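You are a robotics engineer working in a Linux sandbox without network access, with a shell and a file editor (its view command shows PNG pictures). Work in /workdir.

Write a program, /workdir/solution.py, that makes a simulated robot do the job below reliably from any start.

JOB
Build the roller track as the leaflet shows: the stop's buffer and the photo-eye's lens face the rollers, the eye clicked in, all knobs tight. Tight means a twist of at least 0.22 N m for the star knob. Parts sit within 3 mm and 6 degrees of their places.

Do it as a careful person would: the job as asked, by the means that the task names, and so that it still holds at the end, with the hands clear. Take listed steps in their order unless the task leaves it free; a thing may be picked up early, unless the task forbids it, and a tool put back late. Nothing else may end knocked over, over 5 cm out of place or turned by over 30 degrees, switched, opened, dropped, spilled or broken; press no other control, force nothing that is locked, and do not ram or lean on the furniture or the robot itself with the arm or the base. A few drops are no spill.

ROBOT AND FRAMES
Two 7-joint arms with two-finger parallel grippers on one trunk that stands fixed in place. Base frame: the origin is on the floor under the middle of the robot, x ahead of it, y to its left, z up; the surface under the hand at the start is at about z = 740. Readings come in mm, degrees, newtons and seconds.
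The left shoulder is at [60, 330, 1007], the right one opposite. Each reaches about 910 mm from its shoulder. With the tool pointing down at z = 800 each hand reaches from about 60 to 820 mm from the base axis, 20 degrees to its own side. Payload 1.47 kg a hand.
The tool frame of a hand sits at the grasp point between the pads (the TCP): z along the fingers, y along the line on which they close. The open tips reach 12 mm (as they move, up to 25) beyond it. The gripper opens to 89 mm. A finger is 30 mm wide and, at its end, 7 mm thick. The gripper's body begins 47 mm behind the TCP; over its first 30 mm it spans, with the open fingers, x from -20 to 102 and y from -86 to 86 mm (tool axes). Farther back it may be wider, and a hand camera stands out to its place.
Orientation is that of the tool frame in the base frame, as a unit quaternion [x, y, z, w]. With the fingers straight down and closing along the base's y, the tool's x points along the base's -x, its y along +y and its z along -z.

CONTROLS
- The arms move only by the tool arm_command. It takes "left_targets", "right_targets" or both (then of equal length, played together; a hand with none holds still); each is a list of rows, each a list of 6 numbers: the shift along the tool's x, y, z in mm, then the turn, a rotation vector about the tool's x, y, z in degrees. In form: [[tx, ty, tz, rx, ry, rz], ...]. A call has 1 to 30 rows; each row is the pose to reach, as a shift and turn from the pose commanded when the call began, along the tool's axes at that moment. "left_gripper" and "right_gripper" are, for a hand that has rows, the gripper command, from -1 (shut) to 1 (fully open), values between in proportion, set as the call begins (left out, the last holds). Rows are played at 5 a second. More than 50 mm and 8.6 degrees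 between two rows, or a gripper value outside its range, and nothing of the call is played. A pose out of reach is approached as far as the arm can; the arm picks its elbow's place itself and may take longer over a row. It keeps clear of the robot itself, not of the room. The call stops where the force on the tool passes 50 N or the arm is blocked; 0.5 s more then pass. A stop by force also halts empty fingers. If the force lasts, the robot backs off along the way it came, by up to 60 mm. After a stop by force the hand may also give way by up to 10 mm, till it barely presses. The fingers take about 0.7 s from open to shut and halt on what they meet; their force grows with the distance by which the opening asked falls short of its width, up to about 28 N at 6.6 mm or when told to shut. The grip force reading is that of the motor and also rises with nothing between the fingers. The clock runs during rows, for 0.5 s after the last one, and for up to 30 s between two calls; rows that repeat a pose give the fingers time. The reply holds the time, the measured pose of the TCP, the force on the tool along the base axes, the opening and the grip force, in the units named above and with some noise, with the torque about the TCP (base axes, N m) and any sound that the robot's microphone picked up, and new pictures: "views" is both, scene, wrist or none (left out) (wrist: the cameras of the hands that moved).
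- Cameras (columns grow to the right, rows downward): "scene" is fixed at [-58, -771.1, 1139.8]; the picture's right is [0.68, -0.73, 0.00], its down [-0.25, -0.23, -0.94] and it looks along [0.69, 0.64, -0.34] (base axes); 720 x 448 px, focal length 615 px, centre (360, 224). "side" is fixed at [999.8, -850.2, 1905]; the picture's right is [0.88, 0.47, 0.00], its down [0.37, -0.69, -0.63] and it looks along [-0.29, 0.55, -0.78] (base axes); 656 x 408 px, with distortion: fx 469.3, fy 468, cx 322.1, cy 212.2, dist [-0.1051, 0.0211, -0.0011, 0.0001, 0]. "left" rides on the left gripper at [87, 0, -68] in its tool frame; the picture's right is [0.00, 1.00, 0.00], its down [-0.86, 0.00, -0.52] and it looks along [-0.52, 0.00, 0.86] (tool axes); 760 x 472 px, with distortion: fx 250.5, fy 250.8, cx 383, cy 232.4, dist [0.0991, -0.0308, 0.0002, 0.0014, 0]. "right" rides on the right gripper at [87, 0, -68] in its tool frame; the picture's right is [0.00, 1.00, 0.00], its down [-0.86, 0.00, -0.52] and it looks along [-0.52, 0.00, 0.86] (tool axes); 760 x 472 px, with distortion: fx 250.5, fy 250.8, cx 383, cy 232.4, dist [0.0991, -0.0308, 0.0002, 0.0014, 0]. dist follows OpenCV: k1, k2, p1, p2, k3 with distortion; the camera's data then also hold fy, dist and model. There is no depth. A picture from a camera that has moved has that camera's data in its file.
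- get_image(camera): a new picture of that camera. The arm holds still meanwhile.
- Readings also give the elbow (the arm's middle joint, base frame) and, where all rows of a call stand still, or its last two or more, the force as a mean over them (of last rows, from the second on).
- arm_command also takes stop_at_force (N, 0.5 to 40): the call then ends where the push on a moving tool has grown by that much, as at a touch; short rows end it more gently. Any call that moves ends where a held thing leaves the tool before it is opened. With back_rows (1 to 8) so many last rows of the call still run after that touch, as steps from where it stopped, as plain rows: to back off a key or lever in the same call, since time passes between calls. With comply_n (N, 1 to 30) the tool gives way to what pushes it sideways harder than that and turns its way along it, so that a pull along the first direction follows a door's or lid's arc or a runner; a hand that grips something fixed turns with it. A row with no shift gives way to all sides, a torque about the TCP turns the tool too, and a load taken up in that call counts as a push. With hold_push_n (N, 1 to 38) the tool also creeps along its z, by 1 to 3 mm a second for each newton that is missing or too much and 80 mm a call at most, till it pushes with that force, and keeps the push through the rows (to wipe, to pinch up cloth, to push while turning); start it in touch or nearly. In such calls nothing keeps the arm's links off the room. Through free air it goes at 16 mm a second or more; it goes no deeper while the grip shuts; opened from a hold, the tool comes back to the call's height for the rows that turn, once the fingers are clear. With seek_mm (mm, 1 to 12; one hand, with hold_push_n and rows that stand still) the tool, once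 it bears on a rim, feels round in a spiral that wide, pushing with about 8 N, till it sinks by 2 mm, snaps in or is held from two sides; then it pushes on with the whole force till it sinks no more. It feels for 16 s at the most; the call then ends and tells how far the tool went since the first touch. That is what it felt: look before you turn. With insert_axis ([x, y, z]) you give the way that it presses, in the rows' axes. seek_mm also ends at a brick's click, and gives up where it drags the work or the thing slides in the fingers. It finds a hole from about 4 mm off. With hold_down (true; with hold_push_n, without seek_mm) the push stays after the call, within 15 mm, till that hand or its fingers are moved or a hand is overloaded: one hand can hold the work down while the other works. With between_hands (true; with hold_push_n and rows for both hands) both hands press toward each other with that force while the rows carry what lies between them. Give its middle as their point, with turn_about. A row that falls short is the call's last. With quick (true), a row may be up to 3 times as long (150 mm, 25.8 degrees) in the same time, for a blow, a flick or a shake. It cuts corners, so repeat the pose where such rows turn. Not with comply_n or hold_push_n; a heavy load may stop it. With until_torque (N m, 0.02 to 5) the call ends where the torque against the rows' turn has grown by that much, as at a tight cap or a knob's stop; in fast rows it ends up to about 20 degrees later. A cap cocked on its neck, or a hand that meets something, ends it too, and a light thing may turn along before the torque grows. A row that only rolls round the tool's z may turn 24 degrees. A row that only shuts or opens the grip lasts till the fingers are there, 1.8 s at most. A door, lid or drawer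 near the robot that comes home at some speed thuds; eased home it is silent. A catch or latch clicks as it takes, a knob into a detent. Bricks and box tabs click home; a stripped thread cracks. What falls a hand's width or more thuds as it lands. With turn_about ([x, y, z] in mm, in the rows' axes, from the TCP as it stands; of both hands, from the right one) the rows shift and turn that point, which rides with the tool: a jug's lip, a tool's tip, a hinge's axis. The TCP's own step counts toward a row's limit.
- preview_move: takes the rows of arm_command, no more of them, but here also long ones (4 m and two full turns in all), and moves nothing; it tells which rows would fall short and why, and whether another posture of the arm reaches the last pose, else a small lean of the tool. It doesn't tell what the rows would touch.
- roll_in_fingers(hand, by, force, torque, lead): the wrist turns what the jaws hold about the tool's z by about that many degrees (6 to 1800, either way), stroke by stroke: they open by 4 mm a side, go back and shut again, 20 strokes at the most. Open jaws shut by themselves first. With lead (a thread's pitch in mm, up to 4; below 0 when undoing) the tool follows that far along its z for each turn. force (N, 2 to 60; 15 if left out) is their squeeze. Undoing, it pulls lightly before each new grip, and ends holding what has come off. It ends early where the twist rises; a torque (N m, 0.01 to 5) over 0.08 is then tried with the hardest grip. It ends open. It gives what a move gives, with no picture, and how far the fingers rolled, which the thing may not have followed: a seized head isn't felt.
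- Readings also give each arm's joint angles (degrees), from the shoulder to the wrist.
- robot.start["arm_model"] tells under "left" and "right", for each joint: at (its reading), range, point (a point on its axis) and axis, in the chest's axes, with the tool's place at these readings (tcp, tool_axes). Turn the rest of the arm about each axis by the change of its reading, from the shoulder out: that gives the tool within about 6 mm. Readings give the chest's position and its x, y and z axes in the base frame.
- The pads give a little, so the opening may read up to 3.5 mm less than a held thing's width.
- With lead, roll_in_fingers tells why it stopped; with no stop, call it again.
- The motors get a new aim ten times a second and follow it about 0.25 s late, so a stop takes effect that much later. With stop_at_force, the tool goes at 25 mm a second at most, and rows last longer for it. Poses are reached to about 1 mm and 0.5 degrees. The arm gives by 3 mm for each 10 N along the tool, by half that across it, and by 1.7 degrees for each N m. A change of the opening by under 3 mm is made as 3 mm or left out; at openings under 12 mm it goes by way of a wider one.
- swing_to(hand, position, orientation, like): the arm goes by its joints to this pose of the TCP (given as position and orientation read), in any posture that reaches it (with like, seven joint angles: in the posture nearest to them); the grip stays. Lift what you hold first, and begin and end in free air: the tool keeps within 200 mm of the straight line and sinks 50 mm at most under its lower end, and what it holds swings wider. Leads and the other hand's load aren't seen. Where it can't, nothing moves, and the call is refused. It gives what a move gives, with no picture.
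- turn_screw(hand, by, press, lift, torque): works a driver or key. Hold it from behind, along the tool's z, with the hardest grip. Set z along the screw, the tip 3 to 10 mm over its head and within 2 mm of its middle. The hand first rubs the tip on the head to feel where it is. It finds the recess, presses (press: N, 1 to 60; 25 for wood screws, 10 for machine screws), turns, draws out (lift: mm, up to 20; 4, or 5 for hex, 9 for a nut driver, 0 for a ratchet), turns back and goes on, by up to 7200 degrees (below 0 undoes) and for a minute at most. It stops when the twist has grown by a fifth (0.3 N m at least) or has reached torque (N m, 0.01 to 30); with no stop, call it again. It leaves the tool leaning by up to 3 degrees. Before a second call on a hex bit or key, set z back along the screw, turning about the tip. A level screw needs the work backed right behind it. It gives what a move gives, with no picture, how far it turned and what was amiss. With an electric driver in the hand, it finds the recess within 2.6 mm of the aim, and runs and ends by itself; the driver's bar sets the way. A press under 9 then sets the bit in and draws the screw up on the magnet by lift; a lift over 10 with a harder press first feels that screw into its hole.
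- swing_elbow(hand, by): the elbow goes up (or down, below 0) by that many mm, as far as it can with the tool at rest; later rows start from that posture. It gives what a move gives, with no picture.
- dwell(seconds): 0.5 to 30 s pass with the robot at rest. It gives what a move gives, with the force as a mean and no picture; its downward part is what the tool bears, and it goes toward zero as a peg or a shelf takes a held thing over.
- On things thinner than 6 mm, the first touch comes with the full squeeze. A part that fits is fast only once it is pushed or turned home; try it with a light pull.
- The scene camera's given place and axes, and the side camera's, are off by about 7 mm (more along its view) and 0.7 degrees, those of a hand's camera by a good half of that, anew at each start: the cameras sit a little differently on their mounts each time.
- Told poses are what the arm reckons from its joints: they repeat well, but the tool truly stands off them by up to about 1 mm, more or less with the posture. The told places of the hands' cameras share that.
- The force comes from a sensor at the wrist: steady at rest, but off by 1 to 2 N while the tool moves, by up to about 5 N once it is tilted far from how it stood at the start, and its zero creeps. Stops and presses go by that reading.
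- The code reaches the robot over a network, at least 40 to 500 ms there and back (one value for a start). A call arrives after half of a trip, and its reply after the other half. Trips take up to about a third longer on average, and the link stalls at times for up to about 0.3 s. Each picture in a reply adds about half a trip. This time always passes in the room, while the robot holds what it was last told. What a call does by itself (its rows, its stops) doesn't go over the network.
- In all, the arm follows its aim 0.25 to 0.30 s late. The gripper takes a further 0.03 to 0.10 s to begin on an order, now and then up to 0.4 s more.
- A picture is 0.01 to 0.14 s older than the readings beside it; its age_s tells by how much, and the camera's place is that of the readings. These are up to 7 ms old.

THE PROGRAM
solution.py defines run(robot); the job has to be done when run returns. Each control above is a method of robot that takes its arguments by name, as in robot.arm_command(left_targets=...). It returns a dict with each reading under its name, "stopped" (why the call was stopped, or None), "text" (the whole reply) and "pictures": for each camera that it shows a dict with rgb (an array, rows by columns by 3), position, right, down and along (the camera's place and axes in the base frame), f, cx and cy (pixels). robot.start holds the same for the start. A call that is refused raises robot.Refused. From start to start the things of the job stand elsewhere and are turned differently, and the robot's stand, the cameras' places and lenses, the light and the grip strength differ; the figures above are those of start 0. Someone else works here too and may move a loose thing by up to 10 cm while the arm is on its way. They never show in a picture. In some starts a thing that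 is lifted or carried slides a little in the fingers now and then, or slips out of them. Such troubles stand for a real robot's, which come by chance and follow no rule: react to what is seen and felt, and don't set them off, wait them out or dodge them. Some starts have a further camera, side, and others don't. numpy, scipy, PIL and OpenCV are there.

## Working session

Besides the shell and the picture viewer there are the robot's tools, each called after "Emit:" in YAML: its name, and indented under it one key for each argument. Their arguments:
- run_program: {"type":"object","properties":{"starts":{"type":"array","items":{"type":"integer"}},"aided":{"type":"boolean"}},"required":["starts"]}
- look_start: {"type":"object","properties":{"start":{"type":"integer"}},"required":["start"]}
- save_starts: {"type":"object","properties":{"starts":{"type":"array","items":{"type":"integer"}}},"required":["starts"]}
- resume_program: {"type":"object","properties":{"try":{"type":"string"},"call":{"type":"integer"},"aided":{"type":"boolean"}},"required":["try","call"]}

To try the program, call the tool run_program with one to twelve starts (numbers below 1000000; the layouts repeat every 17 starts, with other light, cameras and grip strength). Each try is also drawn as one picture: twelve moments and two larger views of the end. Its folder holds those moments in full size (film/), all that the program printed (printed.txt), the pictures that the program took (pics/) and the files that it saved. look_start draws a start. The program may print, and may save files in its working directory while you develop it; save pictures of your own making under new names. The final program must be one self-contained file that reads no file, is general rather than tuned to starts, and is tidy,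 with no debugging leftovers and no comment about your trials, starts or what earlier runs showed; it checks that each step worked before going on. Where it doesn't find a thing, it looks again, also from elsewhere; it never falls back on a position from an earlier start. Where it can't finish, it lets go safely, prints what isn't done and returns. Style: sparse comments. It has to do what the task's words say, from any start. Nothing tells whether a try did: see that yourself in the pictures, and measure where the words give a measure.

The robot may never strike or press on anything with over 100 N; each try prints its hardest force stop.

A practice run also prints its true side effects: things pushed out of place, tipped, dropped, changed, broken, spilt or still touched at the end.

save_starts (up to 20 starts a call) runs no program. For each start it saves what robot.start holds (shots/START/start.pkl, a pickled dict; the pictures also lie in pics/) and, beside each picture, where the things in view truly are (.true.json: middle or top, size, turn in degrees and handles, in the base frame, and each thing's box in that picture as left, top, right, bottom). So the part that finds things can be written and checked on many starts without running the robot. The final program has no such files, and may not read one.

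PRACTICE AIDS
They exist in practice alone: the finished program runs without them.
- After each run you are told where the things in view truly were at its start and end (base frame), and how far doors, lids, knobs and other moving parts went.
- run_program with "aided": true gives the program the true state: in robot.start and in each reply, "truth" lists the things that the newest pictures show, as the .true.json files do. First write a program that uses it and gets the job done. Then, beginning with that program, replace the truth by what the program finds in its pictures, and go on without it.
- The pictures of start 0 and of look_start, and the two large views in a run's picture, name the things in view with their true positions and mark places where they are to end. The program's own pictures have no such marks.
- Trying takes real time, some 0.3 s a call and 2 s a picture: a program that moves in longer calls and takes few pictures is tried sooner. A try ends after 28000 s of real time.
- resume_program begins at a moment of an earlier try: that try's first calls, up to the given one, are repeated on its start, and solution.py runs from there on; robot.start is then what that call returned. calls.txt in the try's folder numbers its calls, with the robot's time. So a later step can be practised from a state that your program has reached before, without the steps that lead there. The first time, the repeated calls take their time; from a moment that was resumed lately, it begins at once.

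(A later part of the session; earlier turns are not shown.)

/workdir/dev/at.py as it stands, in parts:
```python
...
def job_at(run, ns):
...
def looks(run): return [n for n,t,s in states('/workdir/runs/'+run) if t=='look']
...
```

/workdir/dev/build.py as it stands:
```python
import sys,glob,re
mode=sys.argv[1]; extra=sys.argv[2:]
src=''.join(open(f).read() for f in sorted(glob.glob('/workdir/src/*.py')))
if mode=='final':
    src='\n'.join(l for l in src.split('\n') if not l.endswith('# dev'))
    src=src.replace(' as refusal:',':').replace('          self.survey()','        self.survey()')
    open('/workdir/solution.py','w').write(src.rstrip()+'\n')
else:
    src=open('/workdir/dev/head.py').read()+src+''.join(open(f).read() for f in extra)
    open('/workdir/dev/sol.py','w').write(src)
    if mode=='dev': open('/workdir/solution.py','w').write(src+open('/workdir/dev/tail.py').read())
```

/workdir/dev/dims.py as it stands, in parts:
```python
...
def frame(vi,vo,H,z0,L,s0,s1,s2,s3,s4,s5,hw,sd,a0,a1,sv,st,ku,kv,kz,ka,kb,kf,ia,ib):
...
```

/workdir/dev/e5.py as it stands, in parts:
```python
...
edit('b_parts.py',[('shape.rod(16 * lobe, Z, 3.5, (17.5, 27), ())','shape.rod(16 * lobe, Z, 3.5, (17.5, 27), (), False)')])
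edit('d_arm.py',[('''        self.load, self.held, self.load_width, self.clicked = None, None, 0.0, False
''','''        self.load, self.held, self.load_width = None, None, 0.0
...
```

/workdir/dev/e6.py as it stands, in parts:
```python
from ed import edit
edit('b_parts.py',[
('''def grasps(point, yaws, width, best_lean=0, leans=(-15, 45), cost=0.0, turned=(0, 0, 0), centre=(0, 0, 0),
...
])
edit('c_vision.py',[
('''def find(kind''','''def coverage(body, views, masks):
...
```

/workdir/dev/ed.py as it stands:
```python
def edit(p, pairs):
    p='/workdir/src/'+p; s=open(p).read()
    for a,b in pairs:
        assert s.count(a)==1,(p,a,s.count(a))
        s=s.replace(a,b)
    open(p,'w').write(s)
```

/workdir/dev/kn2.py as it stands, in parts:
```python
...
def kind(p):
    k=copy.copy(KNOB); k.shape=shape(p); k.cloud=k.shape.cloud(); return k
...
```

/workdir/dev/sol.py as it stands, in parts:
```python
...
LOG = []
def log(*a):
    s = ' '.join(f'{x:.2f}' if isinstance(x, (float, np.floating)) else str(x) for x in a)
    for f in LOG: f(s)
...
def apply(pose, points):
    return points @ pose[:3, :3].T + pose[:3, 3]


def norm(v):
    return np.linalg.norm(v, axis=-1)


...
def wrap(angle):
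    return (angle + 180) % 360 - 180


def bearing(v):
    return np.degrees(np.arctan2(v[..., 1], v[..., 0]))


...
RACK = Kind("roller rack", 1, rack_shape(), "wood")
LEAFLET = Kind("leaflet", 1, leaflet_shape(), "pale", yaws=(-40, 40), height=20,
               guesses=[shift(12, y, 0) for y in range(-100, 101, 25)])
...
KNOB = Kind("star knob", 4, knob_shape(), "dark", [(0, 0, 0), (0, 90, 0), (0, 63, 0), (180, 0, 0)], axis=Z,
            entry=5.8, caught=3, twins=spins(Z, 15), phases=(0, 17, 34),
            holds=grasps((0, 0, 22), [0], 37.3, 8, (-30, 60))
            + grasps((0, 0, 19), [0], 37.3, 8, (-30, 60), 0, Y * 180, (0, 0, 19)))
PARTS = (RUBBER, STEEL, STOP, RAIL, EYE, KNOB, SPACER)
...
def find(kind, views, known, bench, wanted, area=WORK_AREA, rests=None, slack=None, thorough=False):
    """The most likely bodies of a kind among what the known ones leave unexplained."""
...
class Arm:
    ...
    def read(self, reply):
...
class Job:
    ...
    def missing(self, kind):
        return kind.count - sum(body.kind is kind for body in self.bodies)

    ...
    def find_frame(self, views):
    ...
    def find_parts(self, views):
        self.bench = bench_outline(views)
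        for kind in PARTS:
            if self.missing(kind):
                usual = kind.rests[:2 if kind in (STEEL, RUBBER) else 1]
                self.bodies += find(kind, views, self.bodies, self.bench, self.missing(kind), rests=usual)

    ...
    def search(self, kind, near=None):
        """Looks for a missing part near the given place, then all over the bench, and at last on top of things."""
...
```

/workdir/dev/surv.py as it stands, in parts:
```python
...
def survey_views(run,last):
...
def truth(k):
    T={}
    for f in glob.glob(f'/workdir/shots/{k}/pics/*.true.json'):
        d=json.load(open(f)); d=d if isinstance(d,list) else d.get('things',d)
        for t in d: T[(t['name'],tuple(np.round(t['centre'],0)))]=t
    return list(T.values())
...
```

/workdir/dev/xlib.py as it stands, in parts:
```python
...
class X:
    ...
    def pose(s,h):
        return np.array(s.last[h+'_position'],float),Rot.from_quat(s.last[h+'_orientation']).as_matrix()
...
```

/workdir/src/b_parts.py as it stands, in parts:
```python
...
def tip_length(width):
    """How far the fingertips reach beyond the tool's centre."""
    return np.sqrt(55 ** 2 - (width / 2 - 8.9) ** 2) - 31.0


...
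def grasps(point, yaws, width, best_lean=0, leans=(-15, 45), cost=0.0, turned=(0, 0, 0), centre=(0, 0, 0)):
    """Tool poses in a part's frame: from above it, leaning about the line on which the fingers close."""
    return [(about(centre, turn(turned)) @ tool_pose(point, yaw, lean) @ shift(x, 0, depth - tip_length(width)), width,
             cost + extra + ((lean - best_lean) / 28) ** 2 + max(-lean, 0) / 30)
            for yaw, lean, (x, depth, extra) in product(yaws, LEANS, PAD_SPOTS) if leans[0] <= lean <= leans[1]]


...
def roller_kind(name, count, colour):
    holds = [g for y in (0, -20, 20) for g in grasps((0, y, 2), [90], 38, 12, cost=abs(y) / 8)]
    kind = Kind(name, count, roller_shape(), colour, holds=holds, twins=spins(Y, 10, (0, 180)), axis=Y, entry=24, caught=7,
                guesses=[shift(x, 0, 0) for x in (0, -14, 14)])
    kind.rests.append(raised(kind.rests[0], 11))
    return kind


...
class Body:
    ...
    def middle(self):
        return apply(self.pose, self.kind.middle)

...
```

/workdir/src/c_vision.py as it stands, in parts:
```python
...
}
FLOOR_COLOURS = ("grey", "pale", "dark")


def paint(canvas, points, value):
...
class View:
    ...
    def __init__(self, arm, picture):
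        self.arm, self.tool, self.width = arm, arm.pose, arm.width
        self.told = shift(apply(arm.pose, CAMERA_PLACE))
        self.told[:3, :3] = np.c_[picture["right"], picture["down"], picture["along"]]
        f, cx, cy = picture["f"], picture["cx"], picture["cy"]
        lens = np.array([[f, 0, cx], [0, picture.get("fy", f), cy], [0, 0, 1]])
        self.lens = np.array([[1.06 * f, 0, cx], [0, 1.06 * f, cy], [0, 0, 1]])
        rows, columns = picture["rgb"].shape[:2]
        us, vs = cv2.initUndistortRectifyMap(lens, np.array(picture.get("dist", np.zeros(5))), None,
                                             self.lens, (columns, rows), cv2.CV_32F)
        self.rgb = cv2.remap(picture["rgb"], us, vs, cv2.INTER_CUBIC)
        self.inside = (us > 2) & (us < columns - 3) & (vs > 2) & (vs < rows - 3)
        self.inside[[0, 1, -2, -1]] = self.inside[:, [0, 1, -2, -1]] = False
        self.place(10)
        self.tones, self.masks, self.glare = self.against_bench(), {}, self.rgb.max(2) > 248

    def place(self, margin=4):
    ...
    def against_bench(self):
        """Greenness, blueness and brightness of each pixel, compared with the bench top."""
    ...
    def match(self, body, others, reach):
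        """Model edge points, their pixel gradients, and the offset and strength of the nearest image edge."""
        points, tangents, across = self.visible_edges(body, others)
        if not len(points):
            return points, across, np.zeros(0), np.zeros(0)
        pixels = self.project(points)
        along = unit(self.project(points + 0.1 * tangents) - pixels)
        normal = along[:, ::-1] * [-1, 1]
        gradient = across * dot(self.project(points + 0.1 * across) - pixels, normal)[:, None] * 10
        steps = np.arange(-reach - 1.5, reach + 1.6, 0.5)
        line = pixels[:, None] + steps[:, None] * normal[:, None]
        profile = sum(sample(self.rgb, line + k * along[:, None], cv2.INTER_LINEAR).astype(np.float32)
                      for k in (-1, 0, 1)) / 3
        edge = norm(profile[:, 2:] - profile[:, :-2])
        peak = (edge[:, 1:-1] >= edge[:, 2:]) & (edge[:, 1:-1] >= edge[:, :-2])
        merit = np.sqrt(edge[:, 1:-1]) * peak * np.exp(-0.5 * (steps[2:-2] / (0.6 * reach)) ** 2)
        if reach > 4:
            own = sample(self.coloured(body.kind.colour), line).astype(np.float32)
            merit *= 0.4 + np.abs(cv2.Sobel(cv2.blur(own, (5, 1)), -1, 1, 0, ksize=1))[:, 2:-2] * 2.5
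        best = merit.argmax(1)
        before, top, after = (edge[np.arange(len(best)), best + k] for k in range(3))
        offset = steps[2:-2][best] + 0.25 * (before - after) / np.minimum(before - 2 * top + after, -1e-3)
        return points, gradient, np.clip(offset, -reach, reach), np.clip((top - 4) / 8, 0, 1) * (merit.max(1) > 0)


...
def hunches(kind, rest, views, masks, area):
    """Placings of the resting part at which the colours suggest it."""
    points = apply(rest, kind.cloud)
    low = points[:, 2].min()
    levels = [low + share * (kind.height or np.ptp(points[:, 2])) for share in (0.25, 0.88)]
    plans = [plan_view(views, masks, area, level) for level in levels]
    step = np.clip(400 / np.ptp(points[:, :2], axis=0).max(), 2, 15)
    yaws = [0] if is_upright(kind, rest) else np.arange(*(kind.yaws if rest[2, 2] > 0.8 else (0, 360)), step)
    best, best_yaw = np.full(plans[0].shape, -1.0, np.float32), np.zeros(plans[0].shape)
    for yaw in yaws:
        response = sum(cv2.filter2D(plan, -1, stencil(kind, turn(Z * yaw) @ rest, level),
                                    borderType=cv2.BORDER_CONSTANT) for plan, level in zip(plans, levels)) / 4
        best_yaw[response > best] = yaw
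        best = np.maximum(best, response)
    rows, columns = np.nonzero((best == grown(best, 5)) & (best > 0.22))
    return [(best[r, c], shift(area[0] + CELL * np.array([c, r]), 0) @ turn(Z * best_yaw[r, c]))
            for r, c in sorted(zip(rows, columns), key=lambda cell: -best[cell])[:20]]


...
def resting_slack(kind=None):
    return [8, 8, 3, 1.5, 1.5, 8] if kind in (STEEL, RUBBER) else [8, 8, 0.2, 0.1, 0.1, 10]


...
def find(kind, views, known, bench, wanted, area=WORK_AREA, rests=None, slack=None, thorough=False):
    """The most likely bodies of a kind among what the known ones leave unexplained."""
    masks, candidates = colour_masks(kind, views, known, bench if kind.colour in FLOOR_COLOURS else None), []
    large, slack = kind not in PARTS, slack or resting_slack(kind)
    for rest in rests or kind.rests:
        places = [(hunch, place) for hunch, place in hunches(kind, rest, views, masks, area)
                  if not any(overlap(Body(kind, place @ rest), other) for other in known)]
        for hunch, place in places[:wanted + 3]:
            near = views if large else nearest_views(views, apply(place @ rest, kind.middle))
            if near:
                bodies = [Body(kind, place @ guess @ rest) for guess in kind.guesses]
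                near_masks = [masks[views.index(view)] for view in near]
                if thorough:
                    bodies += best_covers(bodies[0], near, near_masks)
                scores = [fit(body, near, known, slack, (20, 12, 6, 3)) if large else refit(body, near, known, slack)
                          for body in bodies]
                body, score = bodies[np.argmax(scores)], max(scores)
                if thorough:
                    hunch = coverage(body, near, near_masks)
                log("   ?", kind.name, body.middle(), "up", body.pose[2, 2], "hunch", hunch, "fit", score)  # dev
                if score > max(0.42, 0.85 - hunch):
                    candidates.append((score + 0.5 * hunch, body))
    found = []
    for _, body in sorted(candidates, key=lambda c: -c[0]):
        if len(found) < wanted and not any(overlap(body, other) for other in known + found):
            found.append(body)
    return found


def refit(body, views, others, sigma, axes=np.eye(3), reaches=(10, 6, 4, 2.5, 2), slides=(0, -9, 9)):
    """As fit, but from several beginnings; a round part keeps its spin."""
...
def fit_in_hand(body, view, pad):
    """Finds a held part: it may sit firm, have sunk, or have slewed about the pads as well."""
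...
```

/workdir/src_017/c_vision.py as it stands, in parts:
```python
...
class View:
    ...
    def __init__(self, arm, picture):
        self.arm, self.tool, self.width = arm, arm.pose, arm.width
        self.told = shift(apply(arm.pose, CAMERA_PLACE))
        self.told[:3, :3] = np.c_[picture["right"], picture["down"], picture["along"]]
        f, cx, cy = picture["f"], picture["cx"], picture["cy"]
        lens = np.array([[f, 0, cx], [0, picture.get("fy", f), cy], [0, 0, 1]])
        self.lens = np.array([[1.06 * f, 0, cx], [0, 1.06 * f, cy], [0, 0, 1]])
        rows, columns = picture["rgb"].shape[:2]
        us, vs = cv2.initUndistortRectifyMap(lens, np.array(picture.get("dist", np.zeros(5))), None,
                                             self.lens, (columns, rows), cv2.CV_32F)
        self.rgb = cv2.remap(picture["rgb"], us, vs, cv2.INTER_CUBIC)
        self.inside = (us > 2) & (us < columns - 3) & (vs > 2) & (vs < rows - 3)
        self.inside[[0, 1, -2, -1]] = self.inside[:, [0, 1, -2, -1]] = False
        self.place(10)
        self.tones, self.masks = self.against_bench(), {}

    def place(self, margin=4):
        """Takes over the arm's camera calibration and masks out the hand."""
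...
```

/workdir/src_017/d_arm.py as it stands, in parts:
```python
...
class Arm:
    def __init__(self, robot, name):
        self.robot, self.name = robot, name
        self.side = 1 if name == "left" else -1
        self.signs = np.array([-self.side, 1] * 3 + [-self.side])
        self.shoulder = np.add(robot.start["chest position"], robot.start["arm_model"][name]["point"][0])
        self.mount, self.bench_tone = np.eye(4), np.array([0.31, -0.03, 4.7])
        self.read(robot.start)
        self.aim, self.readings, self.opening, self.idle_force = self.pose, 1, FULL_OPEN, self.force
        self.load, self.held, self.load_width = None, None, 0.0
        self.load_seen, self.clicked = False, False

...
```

```bash
cd /workdir; for x in "163 did.not.get 8 6" "167 did.not.get 6 6" "168 no.longer 4 40" "166 slid.too 8 26" "161 missed 6 3"; do set -- $x; n=$(grep "SETBACK.*$2" runs/019_start$1/log.txt | head -1 | sed 's/\[\([0-9]*\).*/\1/'); echo "== $1 $n"; dev/lv 019_start$1 $((n-$3)) $((n+$4)) 'inspected'; done
```

```text
== 163 164
157 seen photo-eye 0.98 [-0.15 0.67 -0. ] [0. 0. 0.15]
160 close 0.85 [-0.18 0.27 -0.03] [-0. 0. -0.07]
161 gripped 30.00 [-0.28 -0.41 0.07] [-0.84 -0.24 0.25]
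164 text right hand out of reach, approached as far as the arm can: row 3 (row 3: the arm would meet the other arm; short by 9.0 mm and 0.0 degrees)
164 SETBACK the hand did not get there
169 load 0.81 [0.88 0. 0.18] [-0.02 -0.32 0.01]
== 167 460
458 turned 143.77 115.71 36.80 [16.6 -6.3 1.3] [-0.13 -0.24 0.2 ] False
460 SETBACK the hand did not get there
462 strokes left [ 0. 30. -0.] -130 144
== 168 88
85 seen rubber roller 0.92 [ 0.18 0.01 -0. ] [-0. -0. -0.09]
88 close 0.85 [92.02 32.18 -2.66] [ 0.71 -2.59 -0.32]
88 SETBACK the rubber roller is no longer between the fingers
96 move rubber roller [-80. 0. 53.3] left cost inf from [952.49 452.4 760.16] to [580.23 196.05 793.3 ] lean 15.00
102 search rubber roller [952.54 452.33 759.54] [ -0. -0. 105.] None 0.83
102 SETBACK the rubber roller cannot be gripped
104 move rubber roller [-80. 0. 53.3] left cost 32.02 from [952.54 452.33 759.54] to [430. 540. 759.05] lean 45.00
106 seen rubber roller 0.86 [-0.7 -0.38 0. ] [ 0. -0. 0.]
109 close 0.89 [ 0.3 -0. 0. ] [-0. 0. 0.1]
110 gripped 37.20 [ 0.16 -0.24 0.5 ] [-0.14 -0.35 0.4 ]
113 load 0.90 [ 0.04 0.08 -0.38] [ 0.14 -0.29 -0.14]
115 put down [ 1.05 -0.38 0.3 ] [-0.6 -0.5 -0.4]
117 move rubber roller [-80. 0. 53.3] left cost 9.69 from [431.01 539.74 759.05] to [580.23 196.05 793.3 ] lean 12.78
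120 seen rubber roller 0.83 [-0.34 1.54 0.01] [-0. 0. 0.11]
123 close 0.78 [ 0.17 -0.54 0. ] [0. 0. 0.1]
124 gripped 37.20 [-0.27 -0.08 -0.22] [-0.26 -0.19 0.23]
128 load 0.76 [0.17 0.02 0.09] [ 0. -0.71 -0.03]
== 166 238
231 load 0.69 [ 0.2 -0.3 -0.12] [0.02 0.19 0.02]
233 load 0.66 [-0.33 -0.29 -0. ] [-0.05 0.09 -0.05]
235 lowered (0, 0, 0) left 62.22 of 63 [-0.05 1.11 62.22] [-0.1 0.6 -0.3] [-0.02 0.03 0.04]
238 load 0.81 [-0.39 0.98 -4.99] [-0.02 4.23 -0.01]
238 SETBACK the spacer has slid too far in the fingers
243 load 0.80 [ 0.13 0.18 -0. ] [0.02 0.19 0.02]
245 put down [-0.3 1.18 12.25] [-0.1 0.3 0. ]
246 load 0.53 [-0.02 -4.96 -0. ] [ -0.01 -18.78 -0.01]
246 SETBACK the place is not free
250 load 0.69 [ -0.06 0.3 -12.76] [-0. 8.34 -0.03]
252 put down [-0.3 0.63 0.44] [-0.3 0.6 -0.1]
254 move spacer [-110. -90. 78.] left cost 11.63 from [429.75 240.76 756. ] to [529.63 243.72 818. ] lean 15.00
258 seen spacer 0.72 [-1. 2.84 0. ] [0. 0. 0.]
261 close 0.49 [-0.36 0.22 0. ] [ 0. 0. -0.]
262 gripped 20.00 [0.08 0.68 0.16] [ 0.08 -0.08 -0.02]
== 161 243
239 seen spacer 0.63 [ 0.11 -0.21 -0. ] [-0. 0. 0.]
242 close 0.04 [0. 0. 0.] [-0. 0. -0.]
243 gripped 0.00 [ 0. -0.22 -0.12] [0.42 0.23 0.54]
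243 SETBACK the fingers missed the spacer
```

```bash
cd /workdir/dev; python3 - <<'E'
from ed import edit
edit('c_vision.py',[('''if score > max(0.42, 0.85 - hunch):''','''if score > np.clip(0.85 - hunch, 0.42, 0.78):'''),
('''(best > 0.22))''','''(best > 0.16))'''),
('''        self.tones, self.masks, self.glare = self.against_bench(), {}, self.rgb.max(2) > 248
''','''        self.tones, self.masks = self.against_bench(), {}
        self.glare, self.gain = self.rgb.max(2) > 248, max(np.exp(USUAL_BENCH[2] - arm.bench_tone[2]), 1)
'''),
('''        edge = norm(profile[:, 2:] - profile[:, :-2])
''','''        edge = self.gain * norm(profile[:, 2:] - profile[:, :-2])
'''),
('''FLOOR_COLOURS = ("grey", "pale", "dark")
''','''FLOOR_COLOURS = ("grey", "pale", "dark")
USUAL_BENCH = np.array([0.31, -0.03, 4.7])
''')])
edit('d_arm.py',[('''np.eye(4), np.array([0.31, -0.03, 4.7])''','''np.eye(4), USUAL_BENCH''')])
edit('b_parts.py',[('''for y in (0, -20, 20) for g in grasps((0, y, 2), [90], 38, 12, cost=abs(y) / 8)]''','''for y in (0, -20, 20, -48, 48) for g in grasps((0, y, 2), [90], 38, 12, cost=y ** 2 / 160)]''')])
E
python3 build.py lib; cat > t19.py <<'E'
from at import *
import re,sys
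for name in sys.argv[1:]:
    run='/workdir/runs/'+name; L=set(looks(name)); seen=[]; loads=[]
    for l in open(run+'/log.txt'):
        m=re.match(r'\[(\d+) \d+\]   seen (.*?) (\d\.\d\d) ',l)
        if m and int(m[1]) in L: seen.append((int(m[1]),m[2],float(m[3]))); k=m[2]
        m=re.match(r'\[(\d+) \d+\]   load (\d\.\d\d) ',l)
        if m and int(m[1]) in L and k=='star knob': loads.append((int(m[1]),float(m[2])))
    out=[]
    for (n,k,s),(j,a,v) in zip(seen,job_at(name,[x[0] for x in seen])):
        if k in('star knob','steel roller'):
            b=min([b for b in j.bodies if b.kind.name==k and b.seat is None],key=lambda b:norm(b.middle()-a.pose[:3,3]))
            out.append(f'{k[-4:]} {s}>{refit(b,[v],j.bodies,resting_slack()):.2f}(x{v.gain:.1f})')
    print(name,*out); out=[]
    for (n,s),(j,a,v) in zip(loads,job_at(name,[x[0] for x in loads])):
        out.append(f'{s}>{fit_in_hand(a.load,v,apply(a.pose,Z*(tip_length(a.load_width)-6))):.2f}')
    print('    in hand',*out[-14:],flush=True)
E
python3 t19.py 018_start157 015_start131 014_start134 019_start161
```

```text
018_start157 ller 0.7>0.68(x1.0) ller 0.68>0.69(x1.1) ller 0.66>0.69(x1.3) ller 0.79>0.47(x1.1) ller 0.81>0.82(x1.1) knob 0.6>0.68(x1.3) knob 0.74>0.74(x1.0) knob 0.82>0.82(x1.0) knob 0.51>0.63(x1.4) knob 0.5>0.63(x1.4) knob 0.83>0.83(x1.0)
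    in hand 0.57>0.62 0.61>0.65 0.83>0.81 0.86>0.85 0.73>0.74 0.48>0.62 0.55>0.66 0.64>0.72 0.76>0.78 0.77>0.79 0.79>0.80 0.79>0.80
015_start131 ller 0.81>0.83(x1.1) ller 0.77>0.79(x1.1) ller 0.76>0.76(x1.0) ller 0.71>0.72(x1.1) ller 0.75>0.76(x1.0) knob 0.72>0.76(x1.0) knob 0.72>0.72(x1.0) knob 0.83>0.83(x1.0) knob 0.79>0.78(x1.0) knob 0.53>0.46(x1.0) knob 0.52>0.46(x1.0) knob 0.45>0.43(x1.0) knob 0.46>0.41(x1.0) knob 0.54>0.48(x1.0) knob 0.41>0.40(x1.0) knob 0.41>0.33(x1.0) knob 0.36>0.34(x1.0) knob 0.43>0.35(x1.0) knob 0.42>0.38(x1.0)
    in hand 0.8>0.78 0.78>0.80 0.85>0.80 0.77>0.70 0.76>0.80 0.75>0.78 0.42>0.36 0.42>0.35 0.37>0.34 0.4>0.37 0.44>0.37 0.44>0.36 0.46>0.33 0.44>0.36
014_start134 ller 0.7>0.73(x1.1) ller 0.69>0.69(x1.0) ller 0.71>0.71(x1.0) ller 0.7>0.70(x1.0) knob 0.7>0.73(x1.0) knob 0.56>0.56(x1.1) knob 0.66>0.57(x1.0) knob 0.61>0.57(x1.0) knob 0.69>0.68(x1.1)
    in hand 0.75>0.71 0.51>0.64 0.79>0.77 0.77>0.77 0.64>0.66 0.63>0.66 0.7>0.74 0.7>0.72 0.72>0.74 0.7>0.68 0.71>0.67
019_start161 ller 0.82>0.82(x1.0) ller 0.77>0.78(x1.1) ller 0.79>0.79(x1.0) ller 0.79>0.79(x1.0) knob 0.64>0.64(x1.0) knob 0.69>0.69(x1.0) knob 0.67>0.67(x1.0) knob 0.63>0.63(x1.0)
    in hand 0.63>0.63 0.66>0.66 0.62>0.60 0.59>0.60 0.59>0.65 0.68>0.70 0.66>0.68 0.74>0.74 0.75>0.75
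```

```bash
cd /workdir/dev; cat > t20.py <<'E'
from surv import *
import re
for name in sys.argv[1:]:
    run='/workdir/runs/'+name; txt=open(run+'/log.txt').read()
    j,views=survey_views(run,int(re.search(r'\[(\d+) \d+\] frame 0',txt)[1]))
    sc=[]; LOG[:]=[sc.append]
    j.find_frame(views); x,y=j.frame.pose[:2,3]
    j.bodies += find(LEAFLET, views, j.bodies, None, 1, (np.array([x + 100, y - 400]), np.array([x + 600, y + 400])))
    j.bodies += find(RACK, views, j.bodies, None, 1); j.find_parts(views)
    T=truth(int(name.split('start')[1])%17); old=[(m[0],np.array(m[1].split(),float)) for m in re.findall(r'have (.*?) \[(.*?)\]',txt)]
    errs=[]; fr=[t for t in T if t['name']=='track frame'][0]
    if abs(wrap(bearing(j.frame.pose[:,0])-fr['yaw']))>1.5 or norm(j.frame.middle()[:2]-fr['centre'][:2])>4: errs.append('FRAME')
    for b in j.bodies[1:]:
        c=[np.array(t['centre']) for t in T if t['name']==b.kind.name] if b.kind in PARTS and b.kind is not KNOB else [p for k,p in old if k==b.kind.name]
        e=min([norm(p[:2]-b.middle()[:2]) for p in c]+[999])
        if e>5: errs.append(f'{b.kind.name} off {e:.0f}')
    false=[(float(m[3]),float(m[2]),m[0]) for s in sc for m in re.findall(r'\? (.*?) \[(.*?)\] up \S+ hunch (\S+) fit (\S+)',s) if m[0] not in('leaflet','roller rack') and not any(b.kind.name==m[0] and norm(b.middle()-np.array(m[1].split(),float))<25 for b in j.bodies)]
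    print(name,[s[:10] for s in sc if s.startswith('frame')],'missing',[k.name for k in PARTS+(RACK,LEAFLET) if j.missing(k)],errs,'false',max(false+[(0,)]),flush=True)
E
ls ../runs | grep "^01[2-9]" | grep -v "^017" > /tmp/all.txt; (python3 t20.py $(sed -n '1~2p' /tmp/all.txt) > /tmp/o1.txt 2>&1 &  python3 t20.py $(sed -n '2~2p' /tmp/all.txt) > /tmp/o2.txt 2>&1; wait); wc -l /tmp/o1.txt /tmp/o2.txt; cat /tmp/o1.txt /tmp/o2.txt | grep -v "missing \[\] \[\] false (0\(,\|\.[0-3]\)"
```

```text
Still running in the background as job /tmp/bash_jobs.1000/29a63167dcbe (pid 9168).
```

```bash
cat /tmp/bash_jobs.1000/29a63167dcbe/stdout | cut -c1-200
```

```text
  26 /tmp/o1.txt
  26 /tmp/o2.txt
  52 total
012_start73 ['frame 0.82'] missing [] [] false (0.41, 0.17, 'rubber roller')
012_start84 ['frame 0.81'] missing ['steel roller'] [] false (0.36, 0.26, 'guide rail')
014_start129 ['frame 0.81'] missing [] [] false (0.54, 0.17, 'rubber roller')
016_start141 ['frame 0.80'] missing [] [] false (0.43, 0.17, 'rubber roller')
018_start157 ['frame 0.80'] missing ['steel roller'] [] false (0.48, 0.18, 'rubber roller')
012_start83 ['frame 0.84'] missing [] [] false (0.42, 0.18, 'rubber roller')
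012_start88 ['frame 0.84'] missing [] ['end stop off 5'] false (0.3, 0.53, 'steel roller')
013_start106 ['frame 0.81'] missing ['steel roller'] [] false (0.37, 0.34, 'spacer')
014_start121 ['frame 0.81'] missing [] ['leaflet off 999'] false (0.28, 0.51, 'steel roller')
014_start124 ['frame 0.80'] missing [] [] false (0.48, 0.18, 'rubber roller')
014_start132 ['frame 0.79'] missing [] [] false (0.4, 0.17, 'rubber roller')
015_start123 ['frame 0.82'] missing ['steel roller'] [] false (0.48, 0.34, 'spacer')
015_start135 ['frame 0.82'] missing ['steel roller'] [] false (0.37, 0.32, 'spacer')
016_start144 ['frame 0.83'] missing [] [] false (0.41, 0.34, 'spacer')
018_start158 ['frame 0.79'] missing [] [] false (0.41, 0.16, 'rubber roller')
018_start160 ['frame 0.85'] missing [] [] false (0.4, 0.19, 'rubber roller')
```

```bash
cd /workdir; python3 dev/build.py dev; python3 -c "import ast;ast.parse(open('solution.py').read())"; cp -r src src_020
```

```text
(no output)
```

Emit:
run_program:
  starts: [169,170,171,172,173,174,175,182]

```text
start 169: the program ran to its end; ended at 1326 s after 576 calls; force stops 0; side effects: none; picture: runs/021_start169/film.png
truly, at the start (base frame, mm): track frame middle [517.0, 21.0, 802.0], turned -92.0 degrees; steel roller middle [667.0, 369.0, 759.0], turned 8.0 degrees; rubber roller middle [570.0, 350.0, 770.0], turned -6.0 degrees; steel roller middle [285.0, 433.0, 759.0], turned -4.0 degrees; steel roller middle [510.0, 355.0, 770.0], turned -6.0 degrees; steel roller middle [390.0, 367.0, 770.0], turned -6.0 degrees; end stop middle [327.0, 81.0, 773.0], turned -170.0 degrees; guide rail middle [470.0, -227.0, 749.0], turned 10.0 degrees; spacer middle [342.0, -94.0, 756.0], turned 59.0 degrees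; spacer middle [395.0, -355.0, 756.0], turned -169.0 degrees; guide rail middle [719.0, -345.0, 749.0], turned 177.0 degrees; spacer middle [333.0, -335.0, 756.0], turned -65.0 degrees; spacer middle [354.0, -453.0, 756.0], turned 72.0 degrees; photo-eye middle [689.0, -470.0, 750.0], turned 143.0 degrees; star knob middle [573.0, -551.0, 755.0], turned 73.0 degrees; star knob middle [431.0, -467.0, 755.0], turned 32.0 degrees
truly, at the end (base frame, mm): track frame middle [516.0, 21.0, 802.0], turned -92.0 degrees; steel roller middle [492.0, -18.0, 793.0], turned 88.0 degrees; rubber roller middle [496.0, 101.0, 793.0], turned -92.0 degrees; steel roller middle [494.0, 42.0, 793.0], turned -92.0 degrees; steel roller middle [499.0, 162.0, 793.0], turned -92.0 degrees; steel roller middle [490.0, -78.0, 793.0], turned -92.0 degrees; end stop middle [488.0, -128.0, 799.0], turned -92.0 degrees; guide rail middle [405.0, 45.0, 843.0], turned 88.0 degrees; spacer middle [588.0, 128.0, 818.0], turned 102.0 degrees; spacer middle [581.0, -51.0, 818.0], turned 160.0 degrees; guide rail middle [584.0, 39.0, 843.0], turned -92.0 degrees; spacer middle [401.0, -45.0, 818.0], turned -23.0 degrees; spacer middle [408.0, 135.0, 818.0], turned 100.0 degrees; photo-eye middle [616.0, -101.0, 813.0], turned -92.0 degrees; star knob middle [407.0, 135.0, 867.0], turned 134.0 degrees; star knob middle [580.0, -52.0, 867.0], turned 53.0 degrees

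start 170: the program ran to its end; ended at 1190 s after 609 calls; force stops 0; side effects: none; picture: runs/021_start170/film.png
truly, at the start (base frame, mm): track frame middle [562.0, 77.0, 802.0], turned -91.0 degrees; steel roller middle [599.0, 388.0, 770.0], turned 8.0 degrees; rubber roller middle [799.0, 453.0, 759.0], turned -150.0 degrees; steel roller middle [480.0, 372.0, 770.0], turned 8.0 degrees; steel roller middle [658.0, 396.0, 770.0], turned 8.0 degrees; steel roller middle [539.0, 380.0, 770.0], turned 8.0 degrees; end stop middle [340.0, -146.0, 773.0], turned 178.0 degrees; guide rail middle [570.0, -495.0, 749.0], turned -3.0 degrees; spacer middle [508.0, -150.0, 756.0], turned -97.0 degrees; spacer middle [396.0, -112.0, 756.0], turned -71.0 degrees; guide rail middle [617.0, -232.0, 749.0], turned 180.0 degrees; spacer middle [589.0, -436.0, 756.0], turned 98.0 degrees; spacer middle [655.0, -326.0, 756.0], turned 77.0 degrees; photo-eye middle [689.0, -164.0, 750.0], turned -47.0 degrees; star knob middle [561.0, -134.0, 755.0], turned 72.0 degrees; star knob middle [597.0, -304.0, 755.0], turned 97.0 degrees
truly, at the end (base frame, mm): track frame middle [563.0, 77.0, 802.0], turned -91.0 degrees; steel roller middle [539.0, 37.0, 793.0], turned 89.0 degrees; rubber roller middle [539.0, 157.0, 793.0], turned -91.0 degrees; steel roller middle [541.0, 217.0, 793.0], turned 89.0 degrees; steel roller middle [538.0, -23.0, 793.0], turned 90.0 degrees; steel roller middle [540.0, 97.0, 793.0], turned 89.0 degrees; end stop middle [538.0, -72.0, 799.0], turned -91.0 degrees; guide rail middle [450.0, 97.0, 843.0], turned 89.0 degrees; spacer middle [451.0, 188.0, 818.0], turned -156.0 degrees; spacer middle [631.0, 186.0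, 818.0], turned -42.0 degrees; guide rail middle [628.0, 96.0, 843.0], turned -91.0 degrees; spacer middle [629.0, 6.0, 818.0], turned 111.0 degrees; spacer middle [448.0, 8.0, 818.0], turned 81.0 degrees; photo-eye middle [666.0, -42.0, 813.0], turned -91.0 degrees; star knob middle [448.0, 8.0, 867.0], turned 78.0 degrees; star knob middle [628.0, 6.0, 867.0], turned 111.0 degrees
8 the spacer is no longer between the fingers

start 171: the program ran to its end; ended at 1163 s after 562 calls; force stops 0; side effects: none; picture: runs/021_start171/film.png
truly, at the start (base frame, mm): track frame middle [564.0, 64.0, 802.0], turned -87.0 degrees; steel roller middle [550.0, 411.0, 770.0], turned -11.0 degrees; rubber roller middle [748.0, 419.0, 762.0], turned -68.0 degrees; steel roller middle [432.0, 434.0, 770.0], turned -11.0 degrees; steel roller middle [609.0, 400.0, 770.0], turned -11.0 degrees; steel roller middle [491.0, 423.0, 770.0], turned -11.0 degrees; end stop middle [385.0, 101.0, 773.0], turned 9.0 degrees; guide rail middle [500.0, -164.0, 749.0], turned 3.0 degrees; spacer middle [685.0, -315.0, 756.0], turned 62.0 degrees; spacer middle [696.0, -200.0, 756.0], turned -4.0 degrees; guide rail middle [519.0, -251.0, 749.0], turned 13.0 degrees; spacer middle [343.0, -243.0, 756.0], turned 59.0 degrees; spacer middle [428.0, -408.0, 756.0], turned 118.0 degrees; photo-eye middle [422.0, -336.0, 750.0], turned 7.0 degrees; star knob middle [426.0, -468.0, 755.0], turned 91.0 degrees; star knob middle [624.0, -359.0, 755.0], turned 81.0 degrees
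truly, at the end (base frame, mm): track frame middle [564.0, 63.0, 802.0], turned -87.0 degrees; steel roller middle [540.0, 82.0, 793.0], turned -88.0 degrees; rubber roller middle [536.0, 142.0, 793.0], turned -87.0 degrees; steel roller middle [546.0, -37.0, 793.0], turned -87.0 degrees; steel roller middle [535.0, 202.0, 793.0], turned -87.0 degrees; steel roller middle [543.0, 23.0, 793.0], turned -87.0 degrees; end stop middle [548.0, -87.0, 799.0], turned -87.0 degrees; guide rail middle [450.0, 79.0, 843.0], turned 93.0 degrees; spacer middle [634.0, -3.0, 818.0], turned 65.0 degrees; spacer middle [625.0, 177.0, 818.0], turned 30.0 degrees; guide rail middle [629.0, 87.0, 843.0], turned 93.0 degrees; spacer middle [446.0, 169.0, 818.0], turned 48.0 degrees; spacer middle [454.0, -12.0, 818.0], turned 136.0 degrees; photo-eye middle [674.0, -49.0, 813.0], turned -87.0 degrees; star knob middle [454.0, -12.0, 867.0], turned 116.0 degrees; star knob middle [445.0, 168.0, 867.0], turned 106.0 degrees

start 172: the program ran to its end; ended at 1095 s after 538 calls; force stops 0; side effects: none; picture: runs/021_start172/film.png
truly, at the start (base frame, mm): track frame middle [509.0, -55.0, 802.0], turned -87.0 degrees; steel roller middle [591.0, 313.0, 770.0], turned -4.0 degrees; rubber roller middle [807.0, 249.0, 762.0], turned -93.0 degrees; steel roller middle [397.0, 323.0, 759.0], turned 179.0 degrees; steel roller middle [651.0, 309.0, 770.0], turned -4.0 degrees; steel roller middle [531.0, 316.0, 770.0], turned -4.0 degrees; end stop middle [341.0, 22.0, 773.0], turned 178.0 degrees; guide rail middle [506.0, -288.0, 749.0], turned 1.0 degrees; spacer middle [742.0, -524.0, 756.0], turned 49.0 degrees; spacer middle [338.0, -219.0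, 756.0], turned 75.0 degrees; guide rail middle [502.0, -356.0, 749.0], turned 4.0 degrees; spacer middle [719.0, -371.0, 756.0], turned 160.0 degrees; spacer middle [642.0, -486.0, 756.0], turned -7.0 degrees; photo-eye middle [665.0, -570.0, 750.0], turned 83.0 degrees; star knob middle [428.0, -467.0, 755.0], turned 14.0 degrees; star knob middle [791.0, -361.0, 755.0], turned 166.0 degrees
truly, at the end (base frame, mm): track frame middle [509.0, -55.0, 802.0], turned -87.0 degrees; steel roller middle [485.0, -36.0, 793.0], turned 93.0 degrees; rubber roller middle [481.0, 24.0, 793.0], turned -87.0 degrees; steel roller middle [491.0, -155.0, 793.0], turned -87.0 degrees; steel roller middle [488.0, -96.0, 793.0], turned 93.0 degrees; steel roller middle [478.0, 84.0, 793.0], turned -87.0 degrees; end stop middle [493.0, -205.0, 799.0], turned -87.0 degrees; guide rail middle [395.0, -40.0, 843.0], turned 93.0 degrees; spacer middle [400.0, -130.0, 818.0], turned 68.0 degrees; spacer middle [579.0, -122.0, 818.0], turned 48.0 degrees; guide rail middle [574.0, -30.0, 843.0], turned 93.0 degrees; spacer middle [390.0, 50.0, 818.0], turned -167.0 degrees; spacer middle [570.0, 59.0, 818.0], turned 13.0 degrees; photo-eye middle [619.0, -167.0, 813.0], turned -87.0 degrees; star knob middle [579.0, -121.0, 867.0], turned 26.0 degrees; star knob middle [399.0, -130.0, 867.0], turned -70.0 degrees

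start 173: the program ran to its end; ended at 1342 s after 624 calls; force stops 0; side effects: none; picture: runs/021_start173/film.png
truly, at the start (base frame, mm): track frame middle [694.0, 10.0, 802.0], turned -91.0 degrees; steel roller middle [625.0, 325.0, 770.0], turned 0.0 degrees; rubber roller middle [814.0, 358.0, 759.0], turned 172.0 degrees; steel roller middle [505.0, 325.0, 770.0], turned 0.0 degrees; steel roller middle [685.0, 325.0, 770.0], turned 0.0 degrees; steel roller middle [565.0, 325.0, 770.0], turned 0.0 degrees; end stop middle [536.0, 77.0, 773.0], turned 0.0 degrees; guide rail middle [624.0, -239.0, 749.0], turned 1.0 degrees; spacer middle [518.0, -74.0, 756.0], turned 107.0 degrees; spacer middle [817.0, -229.0, 756.0], turned 24.0 degrees; guide rail middle [696.0, -316.0, 749.0], turned 2.0 degrees; spacer middle [634.0, -477.0, 756.0], turned -115.0 degrees; spacer middle [519.0, -461.0, 756.0], turned 41.0 degrees; photo-eye middle [501.0, -339.0, 750.0], turned 66.0 degrees; star knob middle [440.0, -119.0, 755.0], turned 43.0 degrees; star knob middle [811.0, -425.0, 755.0], turned -21.0 degrees
truly, at the end (base frame, mm): track frame middle [694.0, 10.0, 802.0], turned -91.0 degrees; steel roller middle [673.0, 150.0, 793.0], turned 89.0 degrees; rubber roller middle [673.0, 91.0, 793.0], turned 89.0 degrees; steel roller middle [669.0, -89.0, 793.0], turned 89.0 degrees; steel roller middle [670.0, -29.0, 793.0], turned 89.0 degrees; steel roller middle [671.0, 30.0, 793.0], turned 89.0 degrees; end stop middle [668.0, -139.0, 799.0], turned -91.0 degrees; guide rail middle [581.0, 33.0, 843.0], turned 89.0 degrees; spacer middle [763.0, 119.0, 818.0], turned 152.0 degrees; spacer middle [759.0, -61.0, 818.0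], turned 54.0 degrees; guide rail middle [761.0, 30.0, 843.0], turned 89.0 degrees; spacer middle [583.0, 123.0, 818.0], turned -57.0 degrees; spacer middle [579.0, -57.0, 818.0], turned 10.0 degrees; photo-eye middle [796.0, -110.0, 813.0], turned -91.0 degrees; star knob middle [762.0, 119.0, 867.0], turned 44.0 degrees; star knob middle [579.0, -58.0, 867.0], turned -15.0 degrees

start 174: the program ran to its end; ended at 1262 s after 579 calls; force stops 0; side effects: none; picture: runs/021_start174/film.png
truly, at the start (base frame, mm): track frame middle [634.0, 138.0, 802.0], turned -95.0 degrees; steel roller middle [563.0, 492.0, 770.0], turned -1.0 degrees; rubber roller middle [683.0, 489.0, 770.0], turned -1.0 degrees; steel roller middle [443.0, 495.0, 770.0], turned -1.0 degrees; steel roller middle [386.0, 507.0, 759.0], turned 175.0 degrees; steel roller middle [503.0, 493.0, 770.0], turned -1.0 degrees; end stop middle [431.0, 164.0, 773.0], turned -11.0 degrees; guide rail middle [570.0, -99.0, 749.0], turned 3.0 degrees; spacer middle [412.0, -26.0, 756.0], turned -72.0 degrees; spacer middle [560.0, -374.0, 756.0], turned -170.0 degrees; guide rail middle [524.0, -190.0, 749.0], turned -7.0 degrees; spacer middle [759.0, -77.0, 756.0], turned 59.0 degrees; spacer middle [552.0, -332.0, 756.0], turned -134.0 degrees; photo-eye middle [719.0, -160.0, 750.0], turned -132.0 degrees; star knob middle [625.0, -277.0, 755.0], turned -4.0 degrees; star knob middle [442.0, -315.0, 755.0], turned 66.0 degrees
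truly, at the end (base frame, mm): track frame middle [634.0, 138.0, 802.0], turned -95.0 degrees; steel roller middle [604.0, 39.0, 793.0], turned -95.0 degrees; rubber roller middle [617.0, 220.0, 793.0], turned -95.0 degrees; steel roller middle [613.0, 159.0, 793.0], turned -95.0 degrees; steel roller middle [622.0, 279.0, 793.0], turned 85.0 degrees; steel roller middle [608.0, 99.0, 793.0], turned -95.0 degrees; end stop middle [599.0, -9.0, 799.0], turned -94.0 degrees; guide rail middle [524.0, 167.0, 843.0], turned 85.0 degrees; spacer middle [710.0, 242.0, 818.0], turned -31.0 degrees; spacer middle [531.0, 256.0, 818.0], turned -38.0 degrees; guide rail middle [703.0, 152.0, 843.0], turned -94.0 degrees; spacer middle [695.0, 63.0, 818.0], turned 85.0 degrees; spacer middle [516.0, 77.0, 818.0], turned -109.0 degrees; photo-eye middle [729.0, 12.0, 813.0], turned -95.0 degrees; star knob middle [530.0, 256.0, 867.0], turned 46.0 degrees; star knob middle [515.0, 77.0, 867.0], turned 83.0 degrees

start 175: the program ran to its end; ended at 1119 s after 550 calls; force stops 0; side effects: none; picture: runs/021_start175/film.png
truly, at the start (base frame, mm): track frame middle [592.0, 84.0, 802.0], turned -92.0 degrees; steel roller middle [644.0, 388.0, 770.0], turned 6.0 degrees; rubber roller middle [763.0, 400.0, 770.0], turned 6.0 degrees; steel roller middle [524.0, 376.0, 770.0], turned 6.0 degrees; steel roller middle [703.0, 394.0, 770.0], turned 6.0 degrees; steel roller middle [584.0, 382.0, 770.0], turned 6.0 degrees; end stop middle [413.0, 47.0, 773.0], turned 5.0 degrees; guide rail middle [533.0, -202.0, 749.0], turned 177.0 degrees; spacer middle [449.0, -256.0, 756.0], turned -109.0 degrees; spacer middle [719.0, -201.0, 756.0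], turned -116.0 degrees; guide rail middle [615.0, -264.0, 749.0], turned 0.0 degrees; spacer middle [463.0, -407.0, 756.0], turned 140.0 degrees; spacer middle [699.0, -127.0, 756.0], turned 97.0 degrees; photo-eye middle [751.0, -388.0, 750.0], turned -74.0 degrees; star knob middle [531.0, -318.0, 755.0], turned -153.0 degrees; star knob middle [500.0, -144.0, 755.0], turned 15.0 degrees
truly, at the end (base frame, mm): track frame middle [592.0, 84.0, 802.0], turned -92.0 degrees; steel roller middle [569.0, 105.0, 793.0], turned -92.0 degrees; rubber roller middle [571.0, 166.0, 793.0], turned -92.0 degrees; steel roller middle [565.0, -15.0, 793.0], turned 88.0 degrees; steel roller middle [575.0, 225.0, 793.0], turned -92.0 degrees; steel roller middle [568.0, 45.0, 793.0], turned 88.0 degrees; end stop middle [563.0, -64.0, 799.0], turned -92.0 degrees; guide rail middle [660.0, 101.0, 843.0], turned 88.0 degrees; spacer middle [483.0, 199.0, 818.0], turned -81.0 degrees; spacer middle [663.0, 192.0, 818.0], turned -44.0 degrees; guide rail middle [480.0, 108.0, 843.0], turned 88.0 degrees; spacer middle [657.0, 11.0, 818.0], turned 153.0 degrees; spacer middle [477.0, 18.0, 818.0], turned 96.0 degrees; photo-eye middle [692.0, -38.0, 813.0], turned -92.0 degrees; star knob middle [656.0, 12.0, 867.0], turned -146.0 degrees; star knob middle [663.0, 192.0, 867.0], turned 35.0 degrees

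start 182: the program ran to its end; ended at 1147 s after 594 calls; force stops 0; side effects: none; picture: runs/021_start182/film.png
truly, at the start (base frame, mm): track frame middle [538.0, 120.0, 802.0], turned -85.0 degrees; steel roller middle [599.0, 436.0, 770.0], turned 5.0 degrees; rubber roller middle [795.0, 512.0, 759.0], turned 173.0 degrees; steel roller middle [479.0, 425.0, 770.0], turned 5.0 degrees; steel roller middle [658.0, 442.0, 770.0], turned 5.0 degrees; steel roller middle [539.0, 431.0, 770.0], turned 5.0 degrees; end stop middle [350.0, 83.0, 773.0], turned 4.0 degrees; guide rail middle [466.0, -109.0, 749.0], turned 5.0 degrees; spacer middle [352.0, -49.0, 756.0], turned 113.0 degrees; spacer middle [300.0, -184.0, 756.0], turned -37.0 degrees; guide rail middle [474.0, -188.0, 749.0], turned -3.0 degrees; spacer middle [298.0, -21.0, 756.0], turned -133.0 degrees; spacer middle [655.0, -111.0, 756.0], turned -123.0 degrees; photo-eye middle [554.0, -429.0, 750.0], turned -12.0 degrees; star knob middle [368.0, -406.0, 755.0], turned 73.0 degrees; star knob middle [444.0, -343.0, 755.0], turned 46.0 degrees
truly, at the end (base frame, mm): track frame middle [538.0, 120.0, 802.0], turned -85.0 degrees; steel roller middle [513.0, 138.0, 793.0], turned -86.0 degrees; rubber roller middle [508.0, 198.0, 793.0], turned 95.0 degrees; steel roller middle [523.0, 19.0, 793.0], turned -85.0 degrees; steel roller middle [519.0, 78.0, 793.0], turned 95.0 degrees; steel roller middle [504.0, 257.0, 793.0], turned -85.0 degrees; end stop middle [527.0, -31.0, 799.0], turned -85.0 degrees; guide rail middle [424.0, 132.0, 843.0], turned 95.0 degrees; spacer middle [417.0, 220.0, 818.0], turned 149.0 degrees; spacer middle [595.0, 236.0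, 818.0], turned 57.0 degrees; guide rail middle [603.0, 145.0, 843.0], turned -86.0 degrees; spacer middle [431.0, 40.0, 818.0], turned -68.0 degrees; spacer middle [610.0, 56.0, 818.0], turned -88.0 degrees; photo-eye middle [652.0, 11.0, 813.0], turned -86.0 degrees; star knob middle [610.0, 55.0, 867.0], turned 99.0 degrees; star knob middle [416.0, 221.0, 867.0], turned 89.0 degrees
6 the fingers missed the photo-eye
```

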